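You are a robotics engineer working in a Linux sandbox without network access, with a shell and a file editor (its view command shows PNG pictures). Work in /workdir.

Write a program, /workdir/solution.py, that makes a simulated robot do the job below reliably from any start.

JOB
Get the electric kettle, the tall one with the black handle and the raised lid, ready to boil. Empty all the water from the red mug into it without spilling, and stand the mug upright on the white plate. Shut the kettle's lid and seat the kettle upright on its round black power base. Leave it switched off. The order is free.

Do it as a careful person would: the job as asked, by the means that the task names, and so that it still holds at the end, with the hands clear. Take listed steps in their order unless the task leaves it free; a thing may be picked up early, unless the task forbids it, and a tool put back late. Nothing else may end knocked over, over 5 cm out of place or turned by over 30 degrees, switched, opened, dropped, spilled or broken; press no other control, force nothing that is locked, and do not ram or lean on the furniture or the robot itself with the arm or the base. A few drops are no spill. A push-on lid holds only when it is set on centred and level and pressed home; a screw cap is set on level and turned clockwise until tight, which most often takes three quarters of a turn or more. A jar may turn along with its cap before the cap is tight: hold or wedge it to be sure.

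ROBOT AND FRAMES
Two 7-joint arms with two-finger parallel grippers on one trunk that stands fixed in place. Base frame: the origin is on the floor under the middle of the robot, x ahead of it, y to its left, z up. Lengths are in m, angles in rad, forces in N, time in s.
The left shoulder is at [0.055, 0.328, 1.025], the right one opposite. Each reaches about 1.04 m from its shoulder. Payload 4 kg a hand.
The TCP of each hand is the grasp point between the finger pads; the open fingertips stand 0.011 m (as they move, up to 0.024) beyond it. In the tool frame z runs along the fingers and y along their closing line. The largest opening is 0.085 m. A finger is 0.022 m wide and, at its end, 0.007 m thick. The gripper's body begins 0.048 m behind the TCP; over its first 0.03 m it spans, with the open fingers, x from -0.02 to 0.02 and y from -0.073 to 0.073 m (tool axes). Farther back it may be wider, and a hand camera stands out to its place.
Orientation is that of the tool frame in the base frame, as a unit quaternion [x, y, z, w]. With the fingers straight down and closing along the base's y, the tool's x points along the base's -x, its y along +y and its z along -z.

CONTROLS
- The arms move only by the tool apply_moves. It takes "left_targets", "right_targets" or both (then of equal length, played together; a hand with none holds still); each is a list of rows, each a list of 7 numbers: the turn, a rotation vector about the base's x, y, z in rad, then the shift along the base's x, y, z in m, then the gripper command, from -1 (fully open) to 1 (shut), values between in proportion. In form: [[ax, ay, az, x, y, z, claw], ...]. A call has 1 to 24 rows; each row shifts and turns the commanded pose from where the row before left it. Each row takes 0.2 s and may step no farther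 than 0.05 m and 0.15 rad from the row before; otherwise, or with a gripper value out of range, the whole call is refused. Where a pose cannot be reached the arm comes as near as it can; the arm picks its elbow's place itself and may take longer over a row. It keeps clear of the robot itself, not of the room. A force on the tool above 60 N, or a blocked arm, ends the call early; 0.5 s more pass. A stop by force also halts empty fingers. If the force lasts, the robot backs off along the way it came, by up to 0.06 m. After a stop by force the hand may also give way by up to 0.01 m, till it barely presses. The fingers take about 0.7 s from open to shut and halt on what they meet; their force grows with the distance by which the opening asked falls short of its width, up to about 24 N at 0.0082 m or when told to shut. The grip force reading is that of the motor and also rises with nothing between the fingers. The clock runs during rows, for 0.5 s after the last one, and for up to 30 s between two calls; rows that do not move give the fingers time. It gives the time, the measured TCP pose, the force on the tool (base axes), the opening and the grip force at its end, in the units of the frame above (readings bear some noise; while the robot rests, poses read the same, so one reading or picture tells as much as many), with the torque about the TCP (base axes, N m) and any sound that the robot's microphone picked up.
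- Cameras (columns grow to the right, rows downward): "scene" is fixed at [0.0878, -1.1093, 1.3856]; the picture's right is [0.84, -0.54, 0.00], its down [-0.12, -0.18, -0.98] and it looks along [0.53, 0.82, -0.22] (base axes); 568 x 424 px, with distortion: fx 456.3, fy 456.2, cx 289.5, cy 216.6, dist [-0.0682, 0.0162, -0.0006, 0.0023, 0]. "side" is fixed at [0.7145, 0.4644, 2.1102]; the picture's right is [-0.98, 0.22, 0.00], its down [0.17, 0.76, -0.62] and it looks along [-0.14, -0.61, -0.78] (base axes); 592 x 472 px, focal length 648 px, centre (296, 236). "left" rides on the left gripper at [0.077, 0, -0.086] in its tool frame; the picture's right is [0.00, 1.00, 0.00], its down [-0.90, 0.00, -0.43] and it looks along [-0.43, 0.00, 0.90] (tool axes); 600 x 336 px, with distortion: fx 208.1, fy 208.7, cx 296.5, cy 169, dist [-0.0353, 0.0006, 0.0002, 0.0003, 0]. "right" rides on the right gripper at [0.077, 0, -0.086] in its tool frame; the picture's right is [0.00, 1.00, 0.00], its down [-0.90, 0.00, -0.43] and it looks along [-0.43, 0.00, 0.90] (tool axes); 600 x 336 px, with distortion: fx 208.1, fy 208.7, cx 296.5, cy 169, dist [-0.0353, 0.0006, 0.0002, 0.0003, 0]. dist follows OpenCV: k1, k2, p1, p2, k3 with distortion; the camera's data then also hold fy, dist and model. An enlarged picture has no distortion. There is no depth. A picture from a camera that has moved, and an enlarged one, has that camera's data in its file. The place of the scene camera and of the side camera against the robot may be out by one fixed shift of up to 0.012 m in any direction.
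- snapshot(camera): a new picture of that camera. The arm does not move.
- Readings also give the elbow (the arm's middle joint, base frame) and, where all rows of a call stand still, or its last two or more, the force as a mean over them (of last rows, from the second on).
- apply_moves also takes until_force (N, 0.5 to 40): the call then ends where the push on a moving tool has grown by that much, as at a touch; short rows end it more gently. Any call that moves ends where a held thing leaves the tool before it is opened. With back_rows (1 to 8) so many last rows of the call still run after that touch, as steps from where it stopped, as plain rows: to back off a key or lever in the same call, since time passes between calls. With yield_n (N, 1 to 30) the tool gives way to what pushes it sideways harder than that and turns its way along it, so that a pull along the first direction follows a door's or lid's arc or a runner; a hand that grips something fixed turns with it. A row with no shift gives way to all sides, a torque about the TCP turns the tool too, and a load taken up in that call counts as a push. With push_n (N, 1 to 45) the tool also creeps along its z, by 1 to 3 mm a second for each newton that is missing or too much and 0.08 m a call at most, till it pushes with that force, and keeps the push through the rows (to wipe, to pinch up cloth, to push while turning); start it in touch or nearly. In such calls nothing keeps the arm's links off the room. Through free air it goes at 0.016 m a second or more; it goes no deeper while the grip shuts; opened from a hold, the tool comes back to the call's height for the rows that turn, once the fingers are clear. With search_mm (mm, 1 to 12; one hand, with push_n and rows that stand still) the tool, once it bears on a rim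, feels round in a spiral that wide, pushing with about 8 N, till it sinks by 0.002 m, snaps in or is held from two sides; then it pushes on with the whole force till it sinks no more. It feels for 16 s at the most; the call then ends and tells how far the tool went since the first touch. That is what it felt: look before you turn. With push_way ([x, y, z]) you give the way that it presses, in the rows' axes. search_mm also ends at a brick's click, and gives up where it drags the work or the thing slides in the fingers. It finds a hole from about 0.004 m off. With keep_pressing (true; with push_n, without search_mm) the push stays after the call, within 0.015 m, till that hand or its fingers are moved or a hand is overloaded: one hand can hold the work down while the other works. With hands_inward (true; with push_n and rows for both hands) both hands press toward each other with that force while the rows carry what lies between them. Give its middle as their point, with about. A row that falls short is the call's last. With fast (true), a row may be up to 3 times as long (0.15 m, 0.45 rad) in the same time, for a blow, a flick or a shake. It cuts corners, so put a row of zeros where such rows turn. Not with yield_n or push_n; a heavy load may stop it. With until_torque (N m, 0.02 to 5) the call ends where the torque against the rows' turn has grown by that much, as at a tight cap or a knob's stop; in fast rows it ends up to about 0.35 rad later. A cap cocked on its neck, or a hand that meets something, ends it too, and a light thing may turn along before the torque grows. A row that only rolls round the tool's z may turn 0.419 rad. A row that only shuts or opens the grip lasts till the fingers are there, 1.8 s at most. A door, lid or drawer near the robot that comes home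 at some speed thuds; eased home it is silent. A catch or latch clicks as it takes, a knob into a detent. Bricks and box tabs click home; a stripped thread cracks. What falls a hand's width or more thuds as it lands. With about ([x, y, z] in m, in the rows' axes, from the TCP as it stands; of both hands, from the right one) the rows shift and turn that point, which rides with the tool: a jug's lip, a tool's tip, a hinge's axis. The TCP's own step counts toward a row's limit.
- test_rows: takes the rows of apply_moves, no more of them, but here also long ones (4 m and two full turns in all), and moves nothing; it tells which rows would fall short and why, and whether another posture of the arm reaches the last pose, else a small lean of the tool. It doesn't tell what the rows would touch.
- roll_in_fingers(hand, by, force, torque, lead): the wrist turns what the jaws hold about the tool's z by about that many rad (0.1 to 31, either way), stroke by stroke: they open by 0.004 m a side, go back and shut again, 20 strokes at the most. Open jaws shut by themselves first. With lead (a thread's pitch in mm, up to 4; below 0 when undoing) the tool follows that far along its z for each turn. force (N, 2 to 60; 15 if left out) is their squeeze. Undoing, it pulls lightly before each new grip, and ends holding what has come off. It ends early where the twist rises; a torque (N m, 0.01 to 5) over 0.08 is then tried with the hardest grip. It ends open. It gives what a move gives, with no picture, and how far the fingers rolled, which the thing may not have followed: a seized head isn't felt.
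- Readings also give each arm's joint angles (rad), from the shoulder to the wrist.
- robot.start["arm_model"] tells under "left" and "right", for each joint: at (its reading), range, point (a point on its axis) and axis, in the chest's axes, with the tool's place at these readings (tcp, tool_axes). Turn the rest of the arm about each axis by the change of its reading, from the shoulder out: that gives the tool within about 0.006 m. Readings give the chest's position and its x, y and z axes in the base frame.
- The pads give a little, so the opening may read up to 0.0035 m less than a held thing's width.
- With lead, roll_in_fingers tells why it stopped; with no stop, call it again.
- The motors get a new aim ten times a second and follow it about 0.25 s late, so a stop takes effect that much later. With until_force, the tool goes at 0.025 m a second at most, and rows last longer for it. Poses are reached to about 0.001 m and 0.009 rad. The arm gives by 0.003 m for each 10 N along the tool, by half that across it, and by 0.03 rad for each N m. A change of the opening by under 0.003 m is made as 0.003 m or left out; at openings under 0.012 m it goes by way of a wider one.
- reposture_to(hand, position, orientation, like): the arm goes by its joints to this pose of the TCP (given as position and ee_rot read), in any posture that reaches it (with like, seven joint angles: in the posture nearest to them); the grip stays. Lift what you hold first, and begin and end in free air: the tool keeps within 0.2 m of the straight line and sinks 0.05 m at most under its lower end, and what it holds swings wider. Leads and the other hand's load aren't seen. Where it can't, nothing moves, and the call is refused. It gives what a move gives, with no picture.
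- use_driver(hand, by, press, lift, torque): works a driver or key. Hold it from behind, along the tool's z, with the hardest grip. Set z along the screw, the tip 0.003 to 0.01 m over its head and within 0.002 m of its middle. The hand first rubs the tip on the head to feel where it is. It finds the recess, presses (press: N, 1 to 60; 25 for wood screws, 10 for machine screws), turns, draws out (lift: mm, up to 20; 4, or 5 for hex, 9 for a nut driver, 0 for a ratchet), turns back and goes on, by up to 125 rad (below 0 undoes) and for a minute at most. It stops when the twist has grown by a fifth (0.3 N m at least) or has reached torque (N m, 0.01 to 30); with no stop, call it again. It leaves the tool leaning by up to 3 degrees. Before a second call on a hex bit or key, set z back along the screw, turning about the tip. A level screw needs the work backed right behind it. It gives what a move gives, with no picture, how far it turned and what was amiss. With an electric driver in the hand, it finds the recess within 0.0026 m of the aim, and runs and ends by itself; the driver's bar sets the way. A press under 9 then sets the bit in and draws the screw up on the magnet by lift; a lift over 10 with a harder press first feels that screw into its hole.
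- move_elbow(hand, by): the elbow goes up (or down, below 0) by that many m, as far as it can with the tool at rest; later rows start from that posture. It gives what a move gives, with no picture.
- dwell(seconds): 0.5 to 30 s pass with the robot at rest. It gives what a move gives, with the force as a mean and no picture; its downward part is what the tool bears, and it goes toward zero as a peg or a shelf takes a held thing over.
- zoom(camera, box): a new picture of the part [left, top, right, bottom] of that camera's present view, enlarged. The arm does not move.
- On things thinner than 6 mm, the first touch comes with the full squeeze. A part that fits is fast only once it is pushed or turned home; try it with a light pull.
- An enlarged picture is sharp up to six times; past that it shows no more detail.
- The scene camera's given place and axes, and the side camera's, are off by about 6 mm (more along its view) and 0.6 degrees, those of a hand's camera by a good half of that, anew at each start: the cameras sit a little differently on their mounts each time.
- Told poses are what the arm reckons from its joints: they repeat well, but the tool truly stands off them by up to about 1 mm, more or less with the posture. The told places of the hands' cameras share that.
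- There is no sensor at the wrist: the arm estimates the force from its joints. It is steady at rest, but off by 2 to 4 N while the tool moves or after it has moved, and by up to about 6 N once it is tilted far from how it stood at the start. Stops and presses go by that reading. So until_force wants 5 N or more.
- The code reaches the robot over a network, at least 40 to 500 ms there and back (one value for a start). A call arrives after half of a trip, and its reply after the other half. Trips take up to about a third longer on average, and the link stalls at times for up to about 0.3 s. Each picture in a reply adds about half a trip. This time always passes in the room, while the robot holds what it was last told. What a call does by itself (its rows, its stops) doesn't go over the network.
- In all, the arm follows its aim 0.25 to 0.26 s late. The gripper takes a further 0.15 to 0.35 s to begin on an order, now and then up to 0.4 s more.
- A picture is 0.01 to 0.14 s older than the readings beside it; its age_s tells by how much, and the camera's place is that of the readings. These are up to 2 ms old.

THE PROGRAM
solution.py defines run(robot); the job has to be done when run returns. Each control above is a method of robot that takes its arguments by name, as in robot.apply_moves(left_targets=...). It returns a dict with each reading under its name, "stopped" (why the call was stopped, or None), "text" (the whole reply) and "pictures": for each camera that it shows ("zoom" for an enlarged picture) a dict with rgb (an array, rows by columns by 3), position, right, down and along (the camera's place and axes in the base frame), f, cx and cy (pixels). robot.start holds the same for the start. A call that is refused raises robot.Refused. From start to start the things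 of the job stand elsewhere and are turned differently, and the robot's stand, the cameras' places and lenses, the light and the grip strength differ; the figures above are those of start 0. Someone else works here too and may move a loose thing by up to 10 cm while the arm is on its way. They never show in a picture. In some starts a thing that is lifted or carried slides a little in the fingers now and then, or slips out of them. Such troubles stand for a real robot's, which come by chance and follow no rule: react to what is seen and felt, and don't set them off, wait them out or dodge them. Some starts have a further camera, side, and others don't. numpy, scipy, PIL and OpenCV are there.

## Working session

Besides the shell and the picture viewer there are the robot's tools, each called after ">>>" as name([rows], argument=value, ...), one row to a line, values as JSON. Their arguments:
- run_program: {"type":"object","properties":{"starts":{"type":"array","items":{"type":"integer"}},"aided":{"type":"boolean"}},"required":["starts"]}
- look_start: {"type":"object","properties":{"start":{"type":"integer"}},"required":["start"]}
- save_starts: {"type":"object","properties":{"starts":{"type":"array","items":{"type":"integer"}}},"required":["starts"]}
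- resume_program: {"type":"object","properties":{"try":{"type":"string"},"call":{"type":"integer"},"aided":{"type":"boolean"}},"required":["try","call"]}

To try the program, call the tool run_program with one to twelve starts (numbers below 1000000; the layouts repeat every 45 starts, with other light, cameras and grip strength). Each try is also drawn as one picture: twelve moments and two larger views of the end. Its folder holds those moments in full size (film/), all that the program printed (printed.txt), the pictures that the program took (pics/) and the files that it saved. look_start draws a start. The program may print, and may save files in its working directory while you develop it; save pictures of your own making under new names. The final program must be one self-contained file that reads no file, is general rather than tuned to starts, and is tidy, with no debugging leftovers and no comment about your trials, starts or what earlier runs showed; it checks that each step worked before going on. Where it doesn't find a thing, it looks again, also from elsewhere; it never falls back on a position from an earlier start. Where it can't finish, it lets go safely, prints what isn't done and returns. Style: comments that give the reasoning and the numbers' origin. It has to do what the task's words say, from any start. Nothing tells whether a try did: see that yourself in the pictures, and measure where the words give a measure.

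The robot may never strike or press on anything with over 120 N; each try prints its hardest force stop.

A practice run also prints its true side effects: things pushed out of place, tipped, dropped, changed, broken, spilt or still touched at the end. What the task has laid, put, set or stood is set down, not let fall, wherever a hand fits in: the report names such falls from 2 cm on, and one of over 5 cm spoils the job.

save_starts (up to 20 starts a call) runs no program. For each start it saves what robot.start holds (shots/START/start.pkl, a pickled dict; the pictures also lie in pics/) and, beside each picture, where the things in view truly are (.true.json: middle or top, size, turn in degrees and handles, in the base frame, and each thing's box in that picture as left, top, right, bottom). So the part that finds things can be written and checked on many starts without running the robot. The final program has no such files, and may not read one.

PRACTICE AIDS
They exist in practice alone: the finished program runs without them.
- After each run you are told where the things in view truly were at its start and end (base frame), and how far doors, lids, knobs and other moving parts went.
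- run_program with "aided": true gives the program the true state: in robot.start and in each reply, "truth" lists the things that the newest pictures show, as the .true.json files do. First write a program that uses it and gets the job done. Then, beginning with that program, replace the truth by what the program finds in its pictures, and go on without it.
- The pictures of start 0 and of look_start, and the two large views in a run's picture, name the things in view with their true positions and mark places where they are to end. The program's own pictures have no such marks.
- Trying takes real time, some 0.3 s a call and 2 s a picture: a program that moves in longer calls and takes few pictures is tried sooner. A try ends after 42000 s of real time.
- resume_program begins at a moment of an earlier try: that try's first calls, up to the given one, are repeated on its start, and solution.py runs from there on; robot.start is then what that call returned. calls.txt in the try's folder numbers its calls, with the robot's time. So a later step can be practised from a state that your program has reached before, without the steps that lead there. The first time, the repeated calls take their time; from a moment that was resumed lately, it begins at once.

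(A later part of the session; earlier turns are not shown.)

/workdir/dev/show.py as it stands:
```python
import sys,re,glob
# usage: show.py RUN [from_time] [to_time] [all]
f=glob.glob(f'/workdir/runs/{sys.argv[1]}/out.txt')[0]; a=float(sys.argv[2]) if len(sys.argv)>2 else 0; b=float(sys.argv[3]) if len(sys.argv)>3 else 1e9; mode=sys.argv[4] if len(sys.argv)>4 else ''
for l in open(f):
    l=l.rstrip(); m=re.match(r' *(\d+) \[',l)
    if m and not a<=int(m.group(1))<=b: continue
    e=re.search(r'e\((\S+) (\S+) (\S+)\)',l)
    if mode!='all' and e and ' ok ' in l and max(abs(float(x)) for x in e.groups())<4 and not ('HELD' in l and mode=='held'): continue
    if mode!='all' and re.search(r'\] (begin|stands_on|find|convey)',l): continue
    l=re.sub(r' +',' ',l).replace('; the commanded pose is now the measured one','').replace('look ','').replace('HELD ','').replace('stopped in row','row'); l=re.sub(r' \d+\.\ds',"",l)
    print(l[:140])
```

```bash
cd /workdir && cat src/f_fit.py src/g_eyes.py
```

```text
# ---------------------------------------------------------------- fitting shapes to pictures

DEPTHS = np.cumsum(np.linspace(0.003, 0.014, 32))  # where a ray is probed, out to 0.27 m
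SLOTS = np.arange(-24, 25)  # the places at which a picture is read across an edge


def visible_edges(thing, things, eye, blockers):
    """A thing's edges that show from a place: points, the way across them in the picture, cues."""
    rows = placed(thing.edges(apply(inverse(thing.pose), eye[None])[0]), thing.pose)
    rows = rows[unblocked(rows[:, :3], eye, blockers)]
    points, rays = rows[:, :3], unit(eye - rows[:, :3])
    across = np.cross(rows[:, 3:6], rays)
    end_on = norm(across) < 0.3
    across = unit(across) * np.sign(np.einsum("ij,ij->i", across, rows[:, 6:9]))[:, None]
    probes = rays[:, None] * np.minimum(DEPTHS, norm(eye - points)[:, None])[..., None]
    sunk = np.minimum(thing.distance(points), 0) - 0.0012  # the solid is a little fuller than the thing
    shown = ~end_on & (thing.distance(points[:, None] + probes).min(1) > sunk)
    outline = shown & (rows[:, 10] > 0)
    beside = (points + 0.003 * across)[outline, None] + rays[outline, None] * np.r_[DEPTHS[:18], -DEPTHS[:18]][:, None]
    shown[outline] = thing.distance(beside).min(1) > 0
    for other in things:
        if other is not thing and other.pose is not None:
            nearest = np.einsum("ij,ij->i", other.middle - points, rays)[:, None]
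            near = shown & (norm(points + nearest * rays - other.middle) < other.REACH)
            depths = np.clip(nearest + np.linspace(-1, 1, 48) * other.REACH, 0.01, norm(eye - points)[:, None])
            shown[near] = other.distance(points[near, None] + rays[near, None] * depths[near, :, None]).min(1) > 0.001
    return points[shown], across[shown], rows[shown, 9].astype(int)


class Scan:
    """How strongly a picture shows an edge at each distance across each expected edge of a thing."""

    def __init__(self, view, thing, things, reach):
        self.view, self.thing = view, thing
        eye = origin(view.pose)
        points, across, cues = visible_edges(thing, things, eye, view.blockers)
        inside = view.contains(view.project(points), 4)
        self.points, self.across, self.cues = points[inside], across[inside], cues[inside]
        self.pixel = norm(view.project(self.points + 0.001 * self.across) - view.project(self.points)) ** -1 * 0.001
        self.step = np.maximum(0.6 * self.pixel, reach / 20)
        self.strength = np.zeros((len(self.points), len(SLOTS) - 2))
        if len(self.points):
            ladder = self.points[:, None] + (self.across * self.step[:, None])[:, None] * SLOTS[:, None]
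            # Three readings side by side average out the worktop's speckle.
            along = 0.0015 * unit(np.cross(self.across, eye - self.points))[:, None]
            colours = sum(view.colours(ladder + side * along) for side in (-1, 0, 1)) / 3
            change = colours[:, 2:] - colours[:, :-2]
            change /= 25 + cv2.blur(colours.mean(2), (17, 1))[:, 1:-1, None]
            signed = np.einsum("nsc,nc->ns", change, CUES[self.cues])
            self.strength = np.where((self.cues == ANY)[:, None], norm(change) / 2, np.maximum(signed, 0))

    def slopes(self, pivot):
        """How far each edge moves across itself with a shift, and a turn about the pivot."""
        return np.hstack([self.across, np.cross(self.points - pivot, self.across)])

    def peaks(self, reach):
        """For each edge the likeliest offset, and how clearly (0 to 1) an edge shows there."""
        left, middle, right = self.strength[:, :-2], self.strength[:, 1:-1], self.strength[:, 2:]
        offsets = SLOTS[2:-2] * self.step[:, None]
        clear = np.where((middle >= left) & (middle > right), middle ** 2 / (middle ** 2 + 0.1 ** 2), 0)
        merit = np.sqrt(middle) * clear * np.exp(-0.5 * (offsets / (reach + self.pixel[:, None])) ** 2)
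        best = np.arange(len(merit)), merit.argmax(1)
        vertex = (right - left)[best] / (4 * middle - 2 * left - 2 * right + 1e-9)[best]
        return offsets[best] + np.clip(vertex, -0.5, 0.5) * self.step, clear[best]


def twisted(frame, pivot, twist):
    return shifted(turned(frame, pivot, twist[3:]), twist[:3])


def search(sightings, things, pivot, spread, tries=1000):
    """The twist, within about the given spreads, that lays most edges on seen ones, and its score."""
    reach = min(2 * (spread[:3].max() + 0.07 * spread[3:].max()), 0.035)
    scans = [Scan(view, thing, things, reach) for view, thing in sightings]
    slopes = np.vstack([scan.slopes(pivot) / scan.step[:, None] for scan in scans]).astype(np.float32)
    if len(slopes) < 10:
        return np.zeros(6), 0
    strength = np.vstack([scan.strength for scan in scans])
    votes = strength ** 2 / (strength ** 2 + 0.15 ** 2)
    votes = np.pad(votes - votes.mean(1, keepdims=True), ((0, 0), (1, 1)))
    random, best = np.random.default_rng(0), np.zeros((1, 6))
    for size, blur in ((1, 2.0), (0.4, 1.4), (0.2, 1.0), (0.1, 0.7)):
        table = cv2.GaussianBlur(votes, (13, 1), blur)
        twists = best[random.integers(len(best), size=tries)] + size * spread * random.standard_normal((tries, 6))
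        twists[:len(best)] = best
        slots = np.clip(twists.astype(np.float32) @ slopes.T + 0.5 - SLOTS[0], 0, len(SLOTS) - 1).astype(int)
        scores = table[np.arange(len(table)), slots].mean(1) - 0.002 * norm(twists / spread) ** 2
        best = twists[np.argsort(-scores)[:12]]
    return best[0], scores.max() * len(table)


def refine(sightings, things, priors, cameras=(), reaches=(0.004, 0.002, 0.001, 0.001)):
    """Moves things, and the given cameras, till the edges match in all sightings (view, thing).

    priors holds for each thing to be moved where it is expected, a pivot, and the spreads of a
    twist about it. Returns each sighting's scan with its edges' agreement (0 to 1), and each
    thing's remaining uncertainty.
    """
    slots = {item: slice(6 * i, 6 * i + 6) for i, item in enumerate([*priors, *cameras])}
    spreads = np.concatenate([prior.spread for prior in priors.values()] + [camera.spread for camera in cameras])
    for reach in reaches:
        state = np.concatenate([prior.twist_to(thing.pose) for thing, prior in priors.items()]
                               + [camera.error for camera in cameras])
        scans = [Scan(view, thing, things, 2 * reach) for view, thing in sightings]
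        slopes = [np.zeros((len(scan.points), len(spreads))) for scan in scans]
        for scan, table in zip(scans, slopes):
            if scan.thing in slots:
                table[:, slots[scan.thing]] = scan.slopes(priors[scan.thing].pivot)
            if scan.view.camera in slots:
                frame = scan.view.pose
                table[:, slots[scan.view.camera]] = -scan.slopes(origin(frame)) @ np.kron(np.eye(2), frame[:3, :3])
        slopes, pixel = np.vstack(slopes), np.concatenate([scan.pixel for scan in scans])
        offsets, clear = np.hstack([scan.peaks(reach) for scan in scans])
        # Neighbouring edges share their errors, so each counts as if it were four times as rough.
        noise, step = 0.0003 + 0.5 * pixel, np.zeros(len(spreads))
        for tolerance in (reach, reach / 2, reach / 2):
            agreement = clear / (1 + ((offsets - slopes @ step) / (tolerance + pixel)) ** 2) ** 2
            weighted = slopes.T * agreement / (4 * noise) ** 2
            information = weighted @ slopes + np.diag(spreads ** -2.0)
            step = np.linalg.solve(information, weighted @ offsets - state / spreads ** 2)
        for thing, prior in priors.items():
            thing.pose = twisted(thing.pose, prior.pivot, step[slots[thing]])
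        for camera in cameras:
            camera.error = camera.error + step[slots[camera]]
    near = np.abs(offsets - slopes @ step) < 0.001 + pixel
    for scan, part in zip(scans, np.split(np.arange(len(near)), np.cumsum([len(scan.points) for scan in scans]))):
        scan.agreement, scan.residual = (clear * near)[part], (offsets - slopes @ step)[part]
    doubt = np.sqrt(np.diag(np.linalg.inv(information)))
    return scans, {thing: doubt[slots[thing]] for thing in priors}


class Prior(namedtuple("Prior", "pose pivot spread")):
    def twist_to(self, frame):
        moved = apply(frame @ inverse(self.pose), self.pivot[None])[0]
        return np.r_[moved - self.pivot, turn_between(self.pose, frame)]


# ---------------------------------------------------------------- finding the things

# The part of the worktop that is searched: all that the right hand can reach.
CELL = 0.003
GRID = np.stack(np.meshgrid(np.arange(0.25, 1.15, CELL), np.arange(-1.05, 0.45, CELL), COUNTER, indexing="ij"), -1)[:, :, 0]


def mark_votes(view, height, rings, colour):
    """For each place on the worktop, how well a thing's round top shows there, and how much of it could."""
    points = GRID + height * UP
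    coarse = points[2::5, 2::5]
    free = unblocked(coarse.reshape(-1, 3), origin(view.pose), view.blockers).reshape(coarse.shape[:2])
    seen = view.contains(view.project(points)) & np.kron(free, np.ones((5, 5), bool))
    colours = view.colours(points)
    grey = colours.mean(2)
    cells = int(1.4 * rings[0][0] / CELL)
    x, y = np.mgrid[-cells:cells + 1, -cells:cells + 1] * CELL
    radii, votes = np.hypot(x, y) + 1e-9, 0
    for radius, cue in rings:
        slopes = np.gradient(cv2.GaussianBlur(colours @ CUES[cue], (3, 3), 0.5)) / (12 + cv2.blur(grey, (7, 7)) / 2)
        slopes *= seen / (np.hypot(*slopes) + 0.1)
        band = np.exp(-0.5 * ((radii - radius) / 0.002) ** 2)
        band /= band.sum()
        votes = votes + sum(cv2.filter2D(slope, -1, band * way / radii) for slope, way in zip(slopes, (x, y)))
    # Light and dark count against the picture's own middle grey. The mug's red lies round its white inside.
    light = grey / np.median(view.rgb.mean(2)) - 1
    tint = {RED: 8 * (colours[..., 0] / (3 * grey + 10) - 0.47), WHITE: light, DARK: -2 * light}[colour]
    patch, gain = (radii < 1.4 * rings[0][0], 6) if colour == RED else (radii < 0.9 * rings[0][0], 1)
    fill = np.minimum(gain * cv2.filter2D(np.clip(tint, 0, 1) * seen, -1, patch / patch.sum()), 1)
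    return cv2.dilate(votes * (0.15 + fill), np.ones((3, 3))), cv2.filter2D(seen.astype(float), -1, band)


def likely_places(votes):
    """The three places that the summed votes of some views favour, the likeliest first."""
    score, places = votes[0] / (1 + votes[1]), []
    for _ in range(3):
        places.append(GRID[np.unravel_index(score.argmax(), score.shape)])
        score[norm(GRID - places[-1]) < 0.04] = -1
    return places


def spreads(across, up=1e-4, tilt=1e-4, yaw=1e-4):
    return np.array([across, across, up, tilt, tilt, yaw])


def agreement(scans):
    """The share of the expected edges that the pictures show, and how many were expected."""
    values = np.concatenate([scan.agreement for scan in scans] + [[]])
    return values.sum() / max(len(values), 1), len(values)


class Eyes:
    """Keeps the things' poses up to date."""

    SURE = 0.42  # a true fit finds over half of its edges, a false one under a third

    def __init__(self, robot, arms, things):
        self.arms, self.things = arms, things
        self.mug, self.kettle, self.plate, self.base = things
        self.cameras = [Camera(robot, name, arms) for name in robot.start["pictures"]]
        self.hands = {camera.arm: camera for camera in self.cameras if camera.arm}
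        self.fingers = [(camera.first, Fingers(arm)) for arm, camera in self.hands.items()]
        refine(self.fingers, [], {}, list(self.hands.values()), (0.005, 0.003, 0.0015, 0.001))
        self.votes, self.sightings = {}, {}

    def trusted(self):
        return [camera for camera in self.cameras if camera.trusted]

    def close_ups(self, thing, cameras, margin):
        """Enlarged pictures of a thing from those cameras that see enough of it."""
        sightings = []
        for camera in cameras:
            points = visible_edges(thing, self.things, origin(camera.pose), camera.blockers())[0]
            points = points[camera.first.contains(camera.first.project(points, camera.pose))]
            if len(points) >= 25:
                sightings.append((camera.close_up(points, margin), thing))
        return sightings

    def prior(self, thing):
        """How freely a standing thing may lie: the base may rest on its cord, a vessel on either dish."""
        yaw = 1e-4 if thing.HANDLE is None else 0.2
        propped = thing is self.base or thing is not self.plate and any(
            norm((thing.place - dish.place)[:2]) < dish.RADIUS + thing.RADIUS - 0.005 for dish in (self.plate, self.base))
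        if propped:
            return Prior(thing.pose, thing.place, spreads(0.01, 0.005, 0.07, yaw))
        place = thing.place * [1, 1, 0] + COUNTER * UP
        return Prior(standing(place, yaw_of(thing.pose)), place, spreads(0.01, 0.0005, 0.003, yaw))

    def shift(self, thing, sightings, pivot, spread, tries=1000):
        twist, score = search(sightings, self.things, pivot, spread, tries)
        thing.pose = twisted(thing.pose, pivot, twist)
        return score

    def spin(self, thing, sightings):
        """Tries the handle at every side; the present side is kept unless another is clearly better."""
        before, tried = thing.pose, []
        for turn in np.arange(18) * 20 * DEG:
            thing.pose = before @ standing([0, 0, 0], turn)
            score = self.shift(thing, sightings, thing.place, spreads(0.003, yaw=0.12), 100)
            tried.append((score + 8 * (turn == 0), thing.pose))
        thing.pose = max(tried, key=lambda pair: pair[0])[1]

    def settle(self, thing, sightings, spin=False):
        """Fits a standing thing that is within about 0.03 m of its pose; gives the share of its edges that show."""
        for _ in range(3):
            prior = self.prior(thing)
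            thing.pose = prior.pose
            self.shift(thing, sightings, prior.pivot, np.minimum(prior.spread, spreads(0.008, 1, 1, 0.08)))
            if norm(thing.place - prior.pivot) < 0.006:
                break
        if spin and thing.HANDLE is not None:
            self.spin(thing, sightings)
        share, count = agreement(refine(sightings, self.things, {thing: self.prior(thing)})[0])
        return share if count > 40 else 0

    def revisit(self, dish, sightings):
        """The same for a dish. A vessel may hide most of it, and a fit to the rest drifts easily;
        so it keeps its pose unless another one is clearly better.
        """
        before, fixed = dish.pose, Prior(dish.pose, dish.place, spreads(1e-4))
        kept = agreement(refine(sightings, self.things, {dish: fixed}, reaches=(0.001,))[0])[0] + 0.08
        under_kettle = self.kettle.pose @ pose(-Base.FLOOR * UP)
        if dish is self.base and norm(origin(under_kettle) - dish.place) < 0.018:
            dish.pose = under_kettle  # the kettle's weight may have rocked it
        moved = self.settle(dish, sightings)
        if moved < kept:
            dish.pose = before
        return max(kept, moved)

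    def follow(self, arm, sightings):
        """Fits a held thing, which may have slid, or sagged about the grip; says whether it is there."""
        thing, grip, best = arm.load, origin(arm.pose), (0, None)
        expected = arm.pose @ arm.hold
        for sag, swivel in np.array([[0, 0], [12, 0], [24, 0], [-12, 0], [6, 22], [6, -22]]) * DEG:
            thing.pose = turned(expected, grip, expected[:3, :3] @ [0, -sag, swivel])
            for spread in (spreads(0.004, 0.006, 0.08, 0.1), spreads(0.002, 0.002, 0.04, 0.04)):
                self.shift(thing, sightings, grip, spread)
            prior = Prior(expected, grip, spreads(0.004, 0.008, 0.15, 0.15))
            share, _ = agreement(refine(sightings, self.things, {thing: prior})[0])
            best = max(best, (share, thing.pose), key=lambda pair: pair[0])
            if share > self.SURE + 0.15:
                break
        thing.pose = best[1] if best[0] > self.SURE else expected
        arm.hold = inverse(arm.pose) @ thing.pose
        return best[0] > self.SURE

    def look(self, thing, spin=False):
        """Updates a thing's pose from where the cameras are; says whether the thing was seen."""
        sightings = self.close_ups(thing, self.trusted(), 0.035)
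        for arm in self.arms:
            if arm.load is thing:
                return bool(sightings) and self.follow(arm, sightings)
        before = thing.pose
        if sightings:
            share = self.revisit(thing, sightings) if thing.HANDLE is None else self.settle(thing, sightings, spin)
            if share > self.SURE:
                return True
        self.hunt([thing])
        self.glance(self.trusted())
        if self.identify(thing):
            return True
        thing.pose = before
        return False

    def clear_spot(self, sightings):
        """Where on the plate's flat floor the mug stands clear of anything dark, such as a cord."""
        x, y = np.mgrid[-24:25, -24:25] * CELL
        floor = np.stack([x, y, 0 * x], -1)
        shades = [view.colours(self.plate.place + floor + (Plate.FLOOR + 0.003) * UP).mean(2) for view, _ in sightings]
        dark = floor[np.median([shade / np.percentile(shade, 80) for shade in shades], 0) < 0.4]
        spots = floor[norm(floor) < 0.03]
        room = cdist(spots, dark).min(1, initial=Mug.FOOT + 0.006)
        return spots[np.argmax(room - 0.1 * norm(spots))]

    def lid_raised(self):
        """Looks whether the lid is up. Over half of its outline shows then; by chance, a third may."""
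        kettle, others = self.kettle, [self.mug]
        kettle.lid = Kettle.RAISED
        scans = [Scan(view, RaisedLid(kettle), others, 0.004) for view, _ in self.close_ups(kettle, self.trusted(), 0.035)]
        shown = [value for scan in scans for offsets, clear in [scan.peaks(0.002)] for value in clear * (abs(offsets) < 0.003)]
        if sum(shown) <= 0.46 * len(shown):
            kettle.lid = 0
        return kettle.lid > 0

    # A hunt gathers votes over several views, and close-ups of the favourite places.

    def hunt(self, things):
        self.votes = {thing: 0 for thing in things}
        self.sightings = {thing: [] for thing in things}

    def glance(self, cameras):
        for view in [camera.wide() for camera in cameras]:
            for thing in self.votes:
                self.votes[thing] = self.votes[thing] + np.array(mark_votes(view, *thing.MARK))
        for thing, votes in self.votes.items():
            thing.pose = standing(likely_places(votes)[0])
        for thing in self.votes:
            self.sightings[thing] += self.close_ups(thing, cameras, 0.06)

    def identify(self, thing):
        """Whether one of the favourite places holds the thing."""
        for rank, place in enumerate(likely_places(self.votes[thing])):
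            thing.pose = standing(place)
            sightings = self.close_ups(thing, self.trusted(), 0.06) if rank else self.sightings[thing]
            if sightings:
                self.shift(thing, sightings, place, spreads(0.012))
                if self.settle(thing, sightings, spin=True) > self.SURE:
                    if thing is self.plate:
                        thing.spot = self.clear_spot(sightings)
                    return True
        return False

    def calibrate(self):
        """Moves cameras and things till all views agree; then takes in the room's cameras too."""
        for thing, sightings in self.sightings.items():
            self.shift(thing, sightings, thing.place, spreads(0.012))
            if thing is self.kettle:
                self.spin(thing, sightings)
        sightings = sum(self.sightings.values(), self.fingers)
        refine(sightings, self.things, {thing: self.prior(thing) for thing in self.things},
               list(self.hands.values()), (0.006, 0.004, 0.002, 0.001, 0.001))
        for camera in self.cameras:
            if not camera.arm:
                self.enlist(camera)

    def enlist(self, camera):
        """Finds a room camera's error from the things, whose poses the hands' cameras have given."""
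        sightings = [pair for thing in self.things for pair in self.close_ups(thing, [camera], 0.06)]
        if len(sightings) < 3:
            return
        pivot = np.mean([thing.place for thing in self.things], 0)
        twist, _ = search(sightings, self.things, pivot, np.array([0.013] * 3 + [0.008] * 3), 2000)
        seen_from = inverse(camera.mount) @ inverse(twisted(np.eye(4), pivot, twist)) @ camera.pose
        camera.error = np.r_[origin(seen_from), turn_between(np.eye(4), seen_from)]
        scans, _ = refine(sightings, self.things, {}, [camera], (0.004, 0.002, 0.001, 0.001))
        camera.trusted = agreement(scans)[0] > self.SURE
        for view, thing in sightings if camera.trusted else []:
            self.sightings[thing].append((view, thing))
```

```bash
cd /workdir && cat src/h_handling.py src/i_job.py
```

```text
# ---------------------------------------------------------------- handling things

class Retry(Exception):
    """Something was not as expected; the step begins anew after a fresh look."""


class Changed(Retry):
    """The plan was not at fault: a thing has moved or slid."""


# Two rounds of looking: for each stop, the lookouts that the hands go to.
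ROUNDS = [[{"right": 0, "left": 0}, {"right": 1}, {"right": 2, "left": 0}],
          [{"right": 3, "left": 1}, {"right": 4, "left": 2}, {"right": 1, "left": 0}]]
SHUT = 0.004  # fingers that are closer than this hold nothing
EASY, HARD = 1.5, 10  # a plan that costs less is not worth turning anything for; one that costs more, worth many turns


class Handling:
    """Moves that check themselves: getting about, taking, carrying and setting down."""

    def __init__(self, robot):
        self.arms = self.right, self.left = Arm(robot, "right"), Arm(robot, "left")
        self.things = self.mug, self.kettle, self.plate, self.base = Mug(), Kettle(), Plate(), Base()
        self.planner = Planner(self.arms, self.things)
        self.eyes = Eyes(robot, self.arms, self.things)
        self.missing = list(self.things)
        self.grip = self.gap = None  # the tool in the frame of the thing last taken, and the opening before
        self.trail = []  # where that thing stood, and its poses since then

    # Looking

    def find(self):
        """Looks for the missing things from one lookout after another."""
        for stops in ROUNDS:
            self.eyes.hunt(self.missing)
            for stop in stops:
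                arms = [arm for arm in self.arms[::-1] if arm.side in stop]
                for arm in arms:
                    if not arm.load:
                        self.post(arm, stop[arm.side])
                self.eyes.glance([self.eyes.hands[arm] for arm in arms])
            if len(self.missing) == len(self.things):
                self.eyes.calibrate()
            self.missing = [thing for thing in self.missing if not self.eyes.identify(thing)]
            if not self.missing:
                return
        raise Failed(f"the {self.missing[0].name} was not found")

    def see(self, *things, spin=False):
        for thing in things:
            if not self.eyes.look(thing, spin):
                self.missing.append(thing)
                raise Retry(f"the {thing.name} is not to be seen")

    def check_unmoved(self, planned, shift):
        for thing, before in planned.items():
            if not alike(before, thing.pose, shift, 12 * DEG):
                raise Changed(f"the {thing.name} has moved")

    def watch(self, arm):
        """Sees how the load hangs, if need be from elsewhere; one that cannot be seen is put down."""
        load, other = arm.load, self.other(arm)
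        seen = self.eyes.look(load) or self.post(other, 1) and self.eyes.look(load)
        self.post(other)
        if not seen:
            if arm.gap > SHUT:
                self.put_back(arm)
            raise Retry(f"the {load.name} is not seen in the hand")

    # Getting about

    def other(self, arm):
        return self.left if arm is self.right else self.right

    def travel(self, arm, goal, angles=None):
        """From one high pose to another: straight if that ends in the posture wanted, else by the joints."""
        path = line(arm.pose, goal, 12)
        postures, slack = arm.chain.follow(arm.angles[None], path[None])
        high = arm.chain.links(postures[0])[:, 4, 2].min() > 1.13
        direct = slack[0] > 0.1 and high and (angles is None or np.abs(postures[0, -1] - angles).max() < 0.3)
        if direct and arm.can_follow(path) and not arm.move(goal, step=0.04, turn=0.13) and arm.at(goal):
            return True
        if angles is None:
            angles = arm.chain.easiest(goal)
        if arm.reposture(angles, goal):
            return True
        for way in ([goal], [raised(arm, aimed(arm.chain.shoulder + [0.4, 0, 0], 0, 50 * DEG)), goal]):
            path = route([arm.pose, *way], [8] * len(way))[1:]
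            if arm.can_follow(path) and not arm.move(path):
                arm.reposture(angles, goal)
                return arm.at(goal)
        return False

    def post(self, arm, number=0):
        goal = LOOKOUTS[arm.side][number]
        return arm.at(goal) or self.travel(arm, goal)

    def go(self, arm, path, **options):
        """Moves along a path. A load bends the arm a little, so the end need only be near."""
        stopped = arm.move(path, **options)
        if stopped or not alike(arm.pose, np.reshape(path, (-1, 4, 4))[-1], 0.025 if arm.load else 0.008, 0.15):
            raise Retry(stopped or "the arm fell short")

    def begin(self, plans):
        """Takes the arm down the first leg of the best plan that the robot itself can follow."""
        planned = {thing: thing.pose for thing in (self.mug, self.kettle)}
        for plan in plans[:8]:
            arm = plan.arm
            self.post(self.other(arm))
            if self.travel(arm, plan.paths[0][0], plan.angles) and arm.can_follow(np.concatenate(plan.paths)):
                arm.set_gap(plan.gap)
                for thing in planned:
                    self.eyes.look(thing)
                self.check_unmoved(planned, 0.012)
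                self.go(arm, plan.paths[0])
                return plan
        raise Retry("no way found for the arm")

    def confirmed(self, plans):
        """The best plan from the arm's present posture that the robot itself can follow."""
        return next((plan for plan in plans[:12] if plan.arm.can_follow(np.concatenate(plan.paths))), None)

    def back_out(self, arm):
        """Takes an empty hand out from between the things; failing a plan, well back along its fingers."""
        if origin(arm.pose)[2] < HIGH - 0.02:
            plan = self.confirmed(self.planner.exits(arm))
            arm.move(plan.paths[0][-1] if plan else backed(arm.pose, 2 * BACK), step=0.012)

    def rise(self, arm):
        if origin(arm.pose)[2] < HIGH - 0.02:
            arm.move(raised(arm, arm.pose))

    # Taking and setting down

    def take(self, plans, grasps):
        """Goes in for a grasp in stages, following small shifts of the thing, and shuts the fingers."""
        thing, planned = grasps.thing, grasps.thing.pose
        plan = self.begin(plans)
        arm, self.grip, self.gap = plan.arm, inverse(planned) @ plan.paths[1][-1], grasps.gap
        for short, options in ((0.045, {"step": 0.012}), (0, {"step": 0.005, "until_force": 9})):
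            self.see(thing, spin=short > 0)
            self.check_unmoved({thing: planned}, 0.015)
            self.go(arm, backed(thing.pose @ self.grip, short), **options)
        arm.set_gap(0)
        if abs(arm.gap - grasps.width) > 0.007:
            arm.set_gap(grasps.gap)
            raise Retry(f"the fingers missed the {thing.name}")
        arm.load, arm.hold, self.trail = thing, inverse(arm.pose) @ thing.pose, [thing.pose]
        return plan

    def carry(self, arm, frames, step=0.015, turn=0.06):
        """Takes the load through these poses, and looks at it."""
        self.go(arm, frames @ inverse(arm.hold), step=step, turn=turn)
        self.watch(arm)

    def lift(self, arm):
        """Raises the load a little at a time, since it sags as it takes its weight, till it hangs free."""
        thing = arm.load
        floor = thing.bottom(thing.pose)
        for _ in range(5):
            self.carry(arm, thing.at_height(thing.carried(thing.pose), floor + thing.RISE), step=0.005)
            if thing.bottom(thing.pose) > floor + thing.RISE / 2 and alike(thing.pose, thing.carried(thing.pose), 1, 0.07):
                return
        raise Retry(f"the {thing.name} does not hang free")

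    def convey(self, arm, uses, target):
        """Takes the load through the first three legs of a carry; gives its poses for the fourth."""
        plan = self.confirmed(self.planner.go_on(arm, uses))
        if not plan:
            self.put_back(arm)
            raise Retry("no way found to carry it on")
        load, hold, aim = arm.load, arm.hold, target.pose
        for path in plan.paths[:3]:
            self.trail.append(load.pose)
            self.carry(arm, path @ hold)
            if target in self.things:
                self.see(target)
            self.check_unmoved({target: aim}, 0.01)
            if not alike(hold, arm.hold, 0.012, 8 * DEG):
                raise Changed(f"the {load.name} has slid in the fingers")
        return target.pose @ inverse(aim) @ plan.paths[3] @ hold

    def land(self, arm, rest):
        """Lands the load's nose and lets the load tip level about it; says whether it stands."""
        thing, hanging = arm.load, arm.force[2]
        landed = thing.landing(thing.pose, rest) @ inverse(arm.hold)
        level = shifted(landed, origin(rest @ inverse(arm.hold)) - origin(landed))
        # The arm springs back by up to 1 mm for each N that it is relieved of.
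        path = [shifted(landed, 0.005 * UP), landed, level, shifted(level, -0.035 * UP)]
        stopped = arm.move(path, step=0.003, until_force=thing.WEIGHT + 4)
        for _ in range(5):  # after such a stop the hand gives way, and so takes up part of the weight again
            if stopped and arm.force[2] < hanging + thing.WEIGHT - 5:
                arm.move(shifted(arm.pose, -0.003 * UP))
        return bool(stopped) or arm.force[2] > hanging + max(thing.WEIGHT - 5, 4)

    def set_down(self, arm, seat):
        thing = arm.load
        rest = seat @ standing([0, 0, 0], yaw_of(thing.pose))
        arm.move(shifted(thing.landing(thing.carried(thing.pose), rest), 0.015 * UP) @ inverse(arm.hold), step=0.006)
        self.watch(arm)
        if not self.land(arm, rest):
            raise Retry(f"the {thing.name} met nothing to stand on")
        self.release(arm, rest)

    def put_back(self, arm):
        """Takes the load back the way it came, sets it down where it stood and lets go."""
        thing, (rest, *way) = arm.load, self.trail
        above = shifted(thing.landing(thing.carried(thing.pose), rest), thing.RISE * UP)
        arm.move(shifted(np.array([*way[::-1], above]), 0.01 * UP) @ inverse(arm.hold), step=0.015, turn=0.06)
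        self.eyes.look(thing)
        self.land(arm, rest)
        self.release(arm, rest)

    def centre(self, arm, thing, rest):
        """Centres the open fingers on what they held, if it is still there; says whether it is.

        A thing that is not seen standing may hang aslant from a finger, and is let down to its place.
        """
        seen = self.eyes.look(thing, spin=True)
        if not seen:
            arm.move(rest @ self.grip, step=0.005, turn=0.05, until_force=8)
        if (seen or self.eyes.look(thing, spin=True)) and alike(arm.pose, thing.pose @ self.grip, 0.04, 0.6):
            arm.move(thing.pose @ self.grip, step=0.005, turn=0.05, until_force=8)
            return True
        return not seen

    def release(self, arm, rest):
        """Opens and backs out. A finger may hook the handle, so the hand rises only once it is seen to be free."""
        thing, arm.load = arm.load, None
        arm.set_gap(self.gap)
        for tried in range(3):
            if not self.centre(arm, thing, rest) and tried:
                break
            self.back_out(arm)
        self.rise(arm)

    def recover(self):
        """Brings the hands into a state from which a step can begin."""
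        for arm in self.arms:
            load = arm.load
            # Fingers that have shut have lost their load, unless its handle still hangs on them.
            if load and arm.gap < SHUT and not (self.eyes.look(load) and load.bottom(load.pose) > COUNTER + 0.025):
                self.release(arm, load.pose)
            if not arm.load:
                self.back_out(arm)
                self.rise(arm)

    # Turning vessels to where the arm can work with them

    def grasps_to_turn(self, thing):
        return self.planner.by_body() if thing is self.mug else self.planner.by_handle(thing, thing.GRIP_TO_TURN)

    def swivel_plans(self, thing, yaw):
        """Plans for either arm that turn a thing on the spot a good deal nearer to a yaw."""
        grasps = self.grasps_to_turn(thing)
        uses = self.planner.swivels(grasps, yaw)
        return sorted((plan for arm in self.arms for plan in self.planner.fetch(arm, grasps, uses)),
                      key=lambda plan: plan.cost) if uses else []

    def swivel(self, thing, plans):
        before = thing.pose
        plan = self.take(plans, self.grasps_to_turn(thing))
        arm = plan.arm
        arm.move(thing.pose @ inverse(before) @ plan.paths[2], step=0.012, turn=0.07)
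        self.release(arm, thing.pose)
        self.see(thing)

    def cost_if_turned(self, planning, poses):
        before = {thing: thing.pose for thing in poses}
        for thing in poses:
            thing.pose = poses[thing]
        plans = planning()
        for thing in poses:
            thing.pose = before[thing]
        return plans[0].cost if plans else np.inf

    def turn_options(self, thing, yaws, hopeful):
        """The swivels toward each yaw, with the pose that they leave, or that more of them might."""
        for yaw in np.array(yaws) * DEG:
            plans = self.swivel_plans(thing, yaw)
            if plans:
                reached = plans[0].paths[2][-1] @ inverse(plans[0].paths[1][-1]) @ thing.pose
                yield thing, thing.pose @ standing([0, 0, 0], yaw - yaw_of(thing.pose)) if hopeful else reached, plans

    def arranged(self, planning, aims):
        """The plans for a step, after turning vessels toward some of their aims if that is worth it."""
        plans = planning()
        for _ in range(5):
            least, chosen = plans[0].cost if plans else np.inf, None
            if least < EASY:
                break
            options = [[None, *self.turn_options(thing, yaws, least > HARD)] for thing, yaws in aims.items()]
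            mixes = [[turn for turn in mix if turn] for mix in product(*options)][1:]
            efforts = [sum(1 + found[0].cost / 2 for _, _, found in mix) for mix in mixes]
            for effort, mix in sorted(zip(efforts, mixes), key=lambda pair: pair[0]):
                if effort < least - 0.3:
                    cost = effort + self.cost_if_turned(planning, {thing: frame for thing, frame, _ in mix})
                    least, chosen = min((least, chosen), (cost, mix), key=lambda pair: pair[0])
            if not chosen:
                break
            thing, _, found = chosen[0]
            self.swivel(thing, found)
            plans = planning()
        return plans

    def pick_up(self, thing, uses, aims):
        """Has the right hand hold a vessel in a way that lets it go on; it may do so already."""
        if self.right.load is not thing:
            self.see(*self.things, spin=True)
            grasps, sag = self.planner.by_handle(thing, thing.GRIP), thing.sagged()
            self.take(self.arranged(lambda: self.planner.fetch(self.right, grasps, uses, sag), aims), grasps)
            self.lift(self.right)
            # A handle that pries the fingers apart may slide off their tips if they point down.
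            if self.right.gap > grasps.width + 0.007 and pitch_of(self.right.pose) > 11 * DEG and not self.planner.wary:
                self.planner.wary = True
                self.put_back(self.right)
                raise Changed(f"the {thing.name} hangs loosely")


# ---------------------------------------------------------------- the job

class Job(Handling):
    """The four steps. Each can be begun anew at any point, and ends with a check of its result."""

    def __init__(self, robot):
        super().__init__(robot)
        self.placed = set()  # the vessels that have been seen to stand well

    def deliver(self, thing, dish, aims, done):
        if self.right.load or not done():
            uses = self.planner.deliveries(thing, dish)
            self.pick_up(thing, uses, {thing: aims})
            self.convey(self.right, uses, dish)
            self.set_down(self.right, dish.seat())
            if not done():
                raise Retry(f"the {thing.name} does not stand well on the {dish.name}")

    def mug_in_reach(self):
        """The hand needs about 0.05 m beside the kettle to get at a mug behind it."""
        self.see(self.mug, self.kettle)
        sight = np.array([self.right.chain.shoulder * [1, 1, 0] + COUNTER * UP, self.mug.place])
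        return to_polyline(self.kettle.place, sight) > Kettle.RADIUS + 0.045

    def check_lid_up(self):
        """No water may go onto a shut lid. Before giving up, both hands look again from their lookouts."""
        if not self.eyes.lid_raised():
            self.put_back(self.right)
            self.post(self.right)
            self.see(self.kettle)
            raise Retry("the lid is not seen") if self.eyes.lid_raised() else Failed("the lid has fallen shut")

    def empty_mug(self):
        arm, mug = self.right, self.mug
        if arm.load is not mug:  # between two things that stand on it, the worktop is sure to go on
            beside_plate = self.plate.place + 0.26 * unit((self.kettle.place - self.plate.place) * [1, 1, 0])
            self.deliver(self.kettle, Spot(beside_plate), [110, -70], self.mug_in_reach)
        # With its handle at these yaws the mug suits the right hand, and the raised lid is out of the way.
        self.pick_up(mug, self.planner.pours, {self.kettle: [110, 60, 160, -30], mug: [-50, 180]})
        tilting = self.convey(arm, self.planner.pours, self.kettle)
        self.check_lid_up()
        if not arm.can_follow(tilting @ inverse(arm.hold)):
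            raise Retry("the arm cannot tip the mug from here")
        way_back = [*tilting[-2::-1], mug.pose, mug.carried(mug.pose)]
        try:
            # One brisk move: water that runs slowly clings to the mug's wall and drips off its foot.
            self.carry(arm, tilting, step=0.05, turn=0.08)
            if tilt_of(mug.pose) < POUR - 4 * DEG:  # the mug has sagged in the fingers
                self.carry(arm, tilting[-1])
            arm.rest(1.5)
            if tilt_of(mug.pose) < POUR - 8 * DEG:
                raise Retry("the mug was not tipped far enough")
        finally:
            if arm.load:
                arm.move([frame @ inverse(arm.hold) for frame in way_back if tilt_of(frame) <= tilt_of(mug.pose)],
                         step=0.02, turn=0.09)

    def stands_on(self, thing, dish, offset):
        """Whether a vessel stands level with its dish and this near to its place on it."""
        self.see(thing, dish)
        on_seat = inverse(dish.seat()) @ thing.pose
        miss = norm(origin(on_seat)[:2])
        # A kettle that is off centre and leans by 3 degrees has a foot on the base's rim, unless the base rocks.
        on_rim = dish is self.base and miss > 0.004 and tilt_of(dish.pose) < 1.5 * DEG
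        tilt = 2.5 * DEG if on_rim else 9 * DEG
        slack = 1.5 if thing in self.placed else 1  # so that noise does not undo an earlier verdict
        if miss < slack * offset and tilt_of(on_seat) < slack * tilt:
            self.placed.add(thing)
            return True
        return False

    def mug_placed(self):
        return self.stands_on(self.mug, self.plate, 0.03)

    def kettle_seated(self):
        return self.stands_on(self.kettle, self.base, 0.008)

    def place_mug(self):
        self.deliver(self.mug, self.plate, [-50, 180], self.mug_placed)

    def seat_kettle(self):
        self.deliver(self.kettle, self.base, [140, -70], self.kettle_seated)

    def reach_lid(self, moves):
        """Brings shut fingers to the start of a move at the lid; gives the arm and the legs that remain."""
        def planning():
            plans = moves(self.right)
            if not plans or plans[0].cost > EASY:
                plans = sorted(plans + moves(self.left), key=lambda plan: plan.cost)
            return plans

        plans = self.arranged(planning, {self.kettle: [110, 180, -90]})
        planned = self.kettle.pose
        plan = self.begin(plans)
        self.see(self.kettle)
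        self.check_unmoved({self.kettle: planned}, 0.012)
        return plan.arm, [shifted(path, self.kettle.place - origin(planned)) for path in plan.paths[1:]]

    def shut_lid(self):
        self.see(self.kettle, self.mug)
        if self.kettle.lid:
            arm, (push, away) = self.reach_lid(self.planner.nudges)
            self.go(arm, push, step=0.008)
            self.go(arm, away)
            if self.eyes.lid_raised():
                raise Retry("the lid stayed up")
        arm, (down, away) = self.reach_lid(self.planner.presses)
        arm.heard, strokes = "", 0
        touched = arm.move([down[0], shifted(down[-1], -0.012 * UP)], step=0.004, until_force=6)
        # Each stroke adds about 4 N. The stiffest catch takes 40 N; one that is home already stays silent.
        while touched and "click" not in arm.heard and arm.force[2] < 45 and strokes < 14:
            arm.play([[0, 0, 0, 0, 0, -0.004, arm.claw]])
            strokes += 1
        latched = "click" in arm.heard or arm.force[2] >= 45
        arm.move(shifted(arm.pose, (0.01 + 0.004 * strokes) * UP), step=0.01)
        arm.move(away)
        if not latched:
            self.kettle.lid = Kettle.RAISED  # a nudge does no harm if it is down after all
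            raise Retry("the lid did not latch")

    def attempt(self, step):
        self.planner.whim = 0
        for _ in range(12):
            try:
                if self.missing:
                    self.find()
                return step()
            except Retry as trouble:
                reason = str(trouble)
                self.planner.whim += 0 if isinstance(trouble, Changed) else 0.4
                self.recover()
        raise Failed(reason)

    def work(self, open_steps):
        """Does the steps, striking each from the list; then sees that all still holds with the hands clear."""
        for arm in self.arms:
            arm.move(raised(arm, arm.pose), step=0.04)
        while open_steps:
            self.attempt(open_steps[0])
            del open_steps[0]
        for step in (self.place_mug, self.seat_kettle):
            open_steps.append(step)
            self.post(self.right)
            self.attempt(step)
            open_steps.clear()


def run(robot):
    job = Job(robot)
    open_steps = [job.empty_mug, job.place_mug, job.shut_lid, job.seat_kettle]
    try:
        job.work(open_steps)
        print("Done: mug emptied and on the plate, lid shut, kettle on its base.")
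    except (Failed, robot.Refused) as reason:
        print(f"Not done: {', '.join(step.__name__.replace('_', ' ') for step in open_steps)} ({reason}).")
        for arm in job.arms:
            if arm.load:
                job.put_back(arm)
```

```bash
cd /workdir && python3 dev/show.py 027_start985 295 400 held | cut -c1-260 | head -120
```

```text
 298 [325/241] kettle ok a0.74/1139 e(-0 -0 0) y-23/-23 t3/3 gap0.0371 F[ 2. -1. -15.] tq0.95 z0.049 #66
 306 [333/248] kettle ok a0.72/992 e(-0 1 0) y-77/-77 t1/1 gap0.0371 F[ 2. 1. -16.] tq0.87 z0.045 #68
 313 [342/256] kettle ok a0.69/982 e(-0 1 1) y-125/-126 t0/0 gap0.0371 F[ 4. -0. -16.] tq0.86 z0.043 #70
 313 [345/259] end pose: tilt 0 yaw -130 [0. 0. 0.016] q [ 0.8 1.1 1.7 1.6 1.6 -0.5 -3.1]
 313 [345/259] set_down right F [ 4. -0. -16.] gap 0.0371
 319 [346/259] > appl stops so far: 1
 319 [346/259] > appl row 10 (right hand): the arm was blocked
 319 [350/263] kettle ok a0.70/983 e(-1 1 0) y-124/-125 t0/0 gap0.0371 F[ 2. -1. -16.] tq0.86 z0.037 #72
 324 [351/263] > appl stops so far: 1
 327 [352/263] > appl stops so far: 1
 328 [353/263] > appl stops so far: 1
 329 [354/263] > appl stops so far: 1
 330 [355/263] > appl stops so far: 1
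 330 [355/263] release right F [-0. -3. -0.] gap 0.0368
 333 [356/263] > appl stops so far: 1
 338 [361/267] > appl stops so far: 1
 338 [361/267] exit NONE
 341 [362/267] > appl stops so far: 1
 345 [367/271] > appl right hand out of reach, approached as far as the arm can: row 2 (row 2: joint 7 at its end (1 is at the shoulder); sh
 345 [367/271] > appl stops so far: 1
 345 [374/278] on seat [-0.032 0.004 0.006] tilt 4.8 False
 345 [374/278] RETRY the kettle does not stand well on the power base [ 2. -0. -1.] 0.0552
 345 [374/278] exit NONE
 348 [375/278] > appl right hand out of reach, approached as far as the arm can: row 3 (row 3: joint 7 at its end (1 is at the shoulder); sh
 348 [375/278] > appl stops so far: 1
 350 [376/278] > appl right hand out of reach, approached as far as the arm can: row 2 (row 2: joint 7 at its end (1 is at the shoulder); sh
 350 [376/278] > appl stops so far: 1
 350 [376/278] seat_kettle
 350 [383/285] on seat [-0.032 0.004 0.005] tilt 4.9 False
 350 [396/298] plan right cost 1.3 az -32 pitch 18
 364 [397/298] > repo stops so far: 1
 365 [399/298] > appl stops so far: 1
 369 [406/304] > appl stops so far: 1
 372 [411/308] > appl stops so far: 1
 376 [416/312] > appl stops so far: 1
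 378 [417/312] > appl stops so far: 1
 378 [417/312] lift right F [ 0. -1. 1.] gap 0.0371
 382 [418/312] > appl stops so far: 1
 382 [422/316] kettle ok a0.70/1005 e(-0 0 -0) y-127/-128 t3/3 gap0.0371 F[ 2. 1. -17.] tq0.82 z0.054 #87
 382 [422/316] go_on 0.2
 384 [424/316] > appl stops so far: 1
 384 [428/320] kettle ok a0.70/1005 e(-0 0 0) y-127/-128 t3/3 gap0.0371 F[ 2. 0. -16.] tq0.82 z0.054 #88
 387 [432/323] > appl stops so far: 1
 387 [436/327] kettle ok a0.70/993 e(-0 1 0) y-128/-128 t2/2 gap0.0371 F[ 2. 0. -15.] tq0.79 z0.054 #90
 391 [440/330] > appl stops so far: 1
 391 [444/334] kettle ok a0.69/981 e(-1 0 0) y-128/-128 t2/2 gap0.0371 F[ 2. -1. -16.] tq0.76 z0.043 #92
 391 [448/338] end pose: tilt 0 yaw -130 [0. 0. 0.016] q [ 0.8 0.9 1.3 1.6 0.3 0. -1.5]
 391 [448/338] set_down right F [ 2. -1. -16.] gap 0.0371
 396 [449/338] > appl stops so far: 1
 396 [453/342] kettle ok a0.70/1040 e(-1 -0 1) y-127/-127 t1/1 gap0.0371 F[ 2. 1. -16.] tq0.84 z0.029 #94
 400 [454/342] > appl stops so far: 1
Done: mug emptied and on the plate, lid shut, kettle on its base.
```

```bash
cd /workdir && ls; ls -d runs/* tries/* 2>/dev/null | grep -E "start36|start81" ; find . -maxdepth 2 -name "*025*36*"
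```

```text
__pycache__
dev
old
pics
runs
shots
solution.py
src
start0
v
runs/009_start36
runs/021_start36
runs/022_start36
runs/024_start36
runs/025_start36
./runs/025_start36
```

```bash
cd /workdir && ls runs/025_start36 runs/025_start36/film; ls runs | awk -F_ '{print $1}' | uniq -c | tail -12; grep -v "^ *[0-9]* \[" runs/025_start36/printed.txt | tail -20 | cut -c1-400; ls runs/025_start36/*.txt; python3 dev/show.py 025_start36 0 1000 | grep -v "stops so far" | cut -c1-220 | tail -60
```

```text
runs/025_start36:
calls.txt
film
film.png
log.pkl
out.txt
pics
printed.txt
solution.py

runs/025_start36/film:
00_0s.png
01_21s.png
02_49s.png
03_73s.png
04_92s.png
05_113s.png
06_140s.png
07_166s.png
08_198s.png
09_233s.png
10_290s.png
11_336s.png
      1 016
      1 017
      4 018
      4 019
      1 020
     12 021
     12 022
     12 023
     12 024
     12 025
     12 026
     12 027
runs/025_start36/calls.txt
runs/025_start36/out.txt
runs/025_start36/printed.txt
 31 [39/30] trusted ['right', 'left', 'side']
 31 [39/30] spot [0. 0. 0.]
 31 [39/30] empty_mug
 31 [55/46] swivel kettle
 31 [55/46] plan right cost 1.1 az -26 pitch 40
 81 [75/57] release right F [ 0. -6. 3.] gap 0.026
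 92 [86/63] plan right cost 2.5 az 31 pitch 35
 114 [105/75] lift right F [-1. -3. 3.] gap 0.0139
 138 [135/99] end pose: tilt 112 yaw 140 [-0.065 0.055 0.322] q [-0.2 0.4 -1.1 1.5 -0. 0.2 0. ]
 153 [141/102] place_mug
 170 [161/117] end pose: tilt 0 yaw 110 [0. 0. 0.007] q [-1.3 0.9 -1.2 2.1 0.4 -0.3 0.6]
 170 [161/117] set_down right F [-1. -1. -1.] gap 0.012
 176 [166/120] release right F [-2. -1. 1.] gap 0.012
 186 [180/129] on seat [ 0.001 -0.002 -0.001] tilt 0.3 True
 186 [180/129] shut_lid
 186 [186/135] plan right cost 1.3 az 60 pitch 25
 204 [203/145] lid False 3.0 #48
 204 [203/145] plan right cost 0.4 az 60 pitch 45
 217 [220/153] > appl heard: click
 221 [222/153] seat_kettle
 221 [228/159] on seat [-0.164 0.517 -0.035] tilt 9.9 False
 221 [238/169] plan right cost 1.6 az 67 pitch 14
 247 [257/180] lift right F [ 0. -4. 4.] gap 0.0379
 266 [280/198] end pose: tilt 2 yaw -119 [0.003 0.001 0.026] q [-0.6 0.6 -0.6 1.7 -0.9 -0.6 0.6]
 266 [280/198] set_down right F [ -0. -1. -16.] gap 0.0404
 278 [286/201] release right F [-3. -4. 5.] gap 0.0396
 290 [299/209] on seat [0.021 0.008 0.006] tilt 5.1 False
 290 [299/209] RETRY the kettle does not stand well on the power base [-0. -1. 3.] 0.0552
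 290 [299/209] seat_kettle
 290 [304/214] on seat [0.021 0.008 0.006] tilt 5.1 False
 290 [320/230] identify plate NOT SEEN a0.17/250 e(-356 -338 -12) t0/14 #78
 290 [320/230] plate NOT SEEN a0.17/250 e(-5 -1 -12) t0/14 #79
 290 [320/230] RETRY the plate is not to be seen [-0. -1. 3.] 0.0552
 313 [341/246] identify plate NOT SEEN a0.21/264 e(-357 -337 -12) t0/14 #83
 333 [371/264] identify plate NOT SEEN a0.19/321 e(-354 -338 -12) t0/14 #87
Not done: seat kettle (the plate was not found).
 333 [371/264] end
```

```bash
cd /workdir && cat runs/025_start36/out.txt | cut -c1-600 | tail -40
```

```text
  221 [238/169] begin 
  221 [238/169]    plan right cost 1.6 az 67 pitch 14
  233 [244/171]    look mug ok a0.72/146 e(-1 -0 -0) y110/110 t0/0  0.2s #58
  233 [247/174]    look kettle ok a0.75/1106 e(0 -0 -0) y-27/-27 t0/0  0.6s #59
  237 [251/177]    look kettle ok a0.77/1087 e(0 -0 -0) y-27/-27 t0/0  2.7s #60
  242 [255/180]    look kettle ok a0.76/1058 e(-0 -0 -0) y-27/-27 t0/0  0.4s #61
  247 [257/180] lift right F [ 0. -4.  4.] gap 0.0379
  250 [261/183]    look kettle ok a0.78/970 e(1 0 1) y-26/-26 t2/1  HELD gap0.0391 F[  1.  -1. -13.] tq0.85 z0.029 0.5s #62
  250 [261/183] convey right  power base F [  1.  -1. -13.] gap 0.0391
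  253 [266/186]    look kettle ok a0.79/958 e(1 0 0) y-26/-26 t2/1  HELD gap0.0396 F[ -1.  -2. -14.] tq0.85 z0.066 0.6s #63
  253 [268/188]    look power base ok a0.69/231 e(-1 -1 1) t10/10  0.1s #64
  260 [272/191]    look kettle ok a0.78/865 e(-0 2 2) y-73/-73 t1/1  HELD gap0.0400 F[  0.  -2. -14.] tq0.65 z0.067 0.5s #65
  260 [274/193]    look power base ok a0.69/197 e(-1 -1 1) t10/10  0.2s #66
  266 [278/196]    look kettle ok a0.76/877 e(-1 1 2) y-120/-121 t2/2  HELD gap0.0404 F[ -0.  -1. -16.] tq0.91 z0.060 0.5s #67
  266 [280/198]    look power base ok a0.61/253 e(-1 -1 1) t10/10  0.2s #68
  266 [280/198]    end pose: tilt 2 yaw -119 [0.003 0.001 0.026] q [-0.6  0.6 -0.6  1.7 -0.9 -0.6  0.6]
  266 [280/198] set_down right  F [ -0.  -1. -16.] gap 0.0404
  270 [284/201]    look kettle ok a0.78/879 e(-1 0 0) y-120/-119 t2/2  HELD gap0.0404 F[ -1.  -1. -16.] tq0.91 z0.053 0.5s #69
  278 [286/201] release right F [-3. -4.  5.] gap 0.0396
  281 [290/204]    look kettle ok a0.76/885 e(-1 -1 1) y-119/-119 t2/2  1.9s #70
  290 [294/204] stands_on kettle power base 
  290 [297/207]    look kettle ok a0.74/1032 e(-1 -1 1) y-119/-119 t1/1  0.4s #71
  290 [299/209]    look power base ok a0.66/181 e(-2 -1 -1) t6/4  0.2s #72
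  290 [299/209]    on seat [0.021 0.008 0.006] tilt 5.1 False
  290 [299/209] RETRY the kettle does not stand well on the power base [-0. -1.  3.] 0.0552
  290 [299/209] seat_kettle
  290 [299/209] stands_on kettle power base 
  290 [302/212]    look kettle ok a0.74/1040 e(-1 -1 1) y-119/-119 t1/1  0.5s #73
  290 [304/214]    look power base ok a0.64/180 e(-2 -1 -1) t6/4  0.2s #74
  290 [304/214]    on seat [0.021 0.008 0.006] tilt 5.1 False
  290 [306/216]    look mug ok a0.80/172 e(-0 -0 -1) y106/110 t14/14  0.8s #75
  290 [309/219]    look kettle ok a0.74/1039 e(-1 -1 1) y-119/-119 t1/1  1.3s #76
  290 [320/230]    identify plate NOT SEEN a0.17/250 e(-356 -338 -12) t0/14  0.3s #78
  290 [320/230]    look plate NOT SEEN a0.17/250 e(-5 -1 -12) t0/14  0.8s #79
  290 [320/230] RETRY the plate is not to be seen [-0. -1.  3.] 0.0552
  290 [320/230] find
  313 [341/246]    identify plate NOT SEEN a0.21/264 e(-357 -337 -12) t0/14  0.7s #83
  333 [371/264]    identify plate NOT SEEN a0.19/321 e(-354 -338 -12) t0/14  0.7s #87
Not done: seat kettle (the plate was not found).
  333 [371/264] end
```

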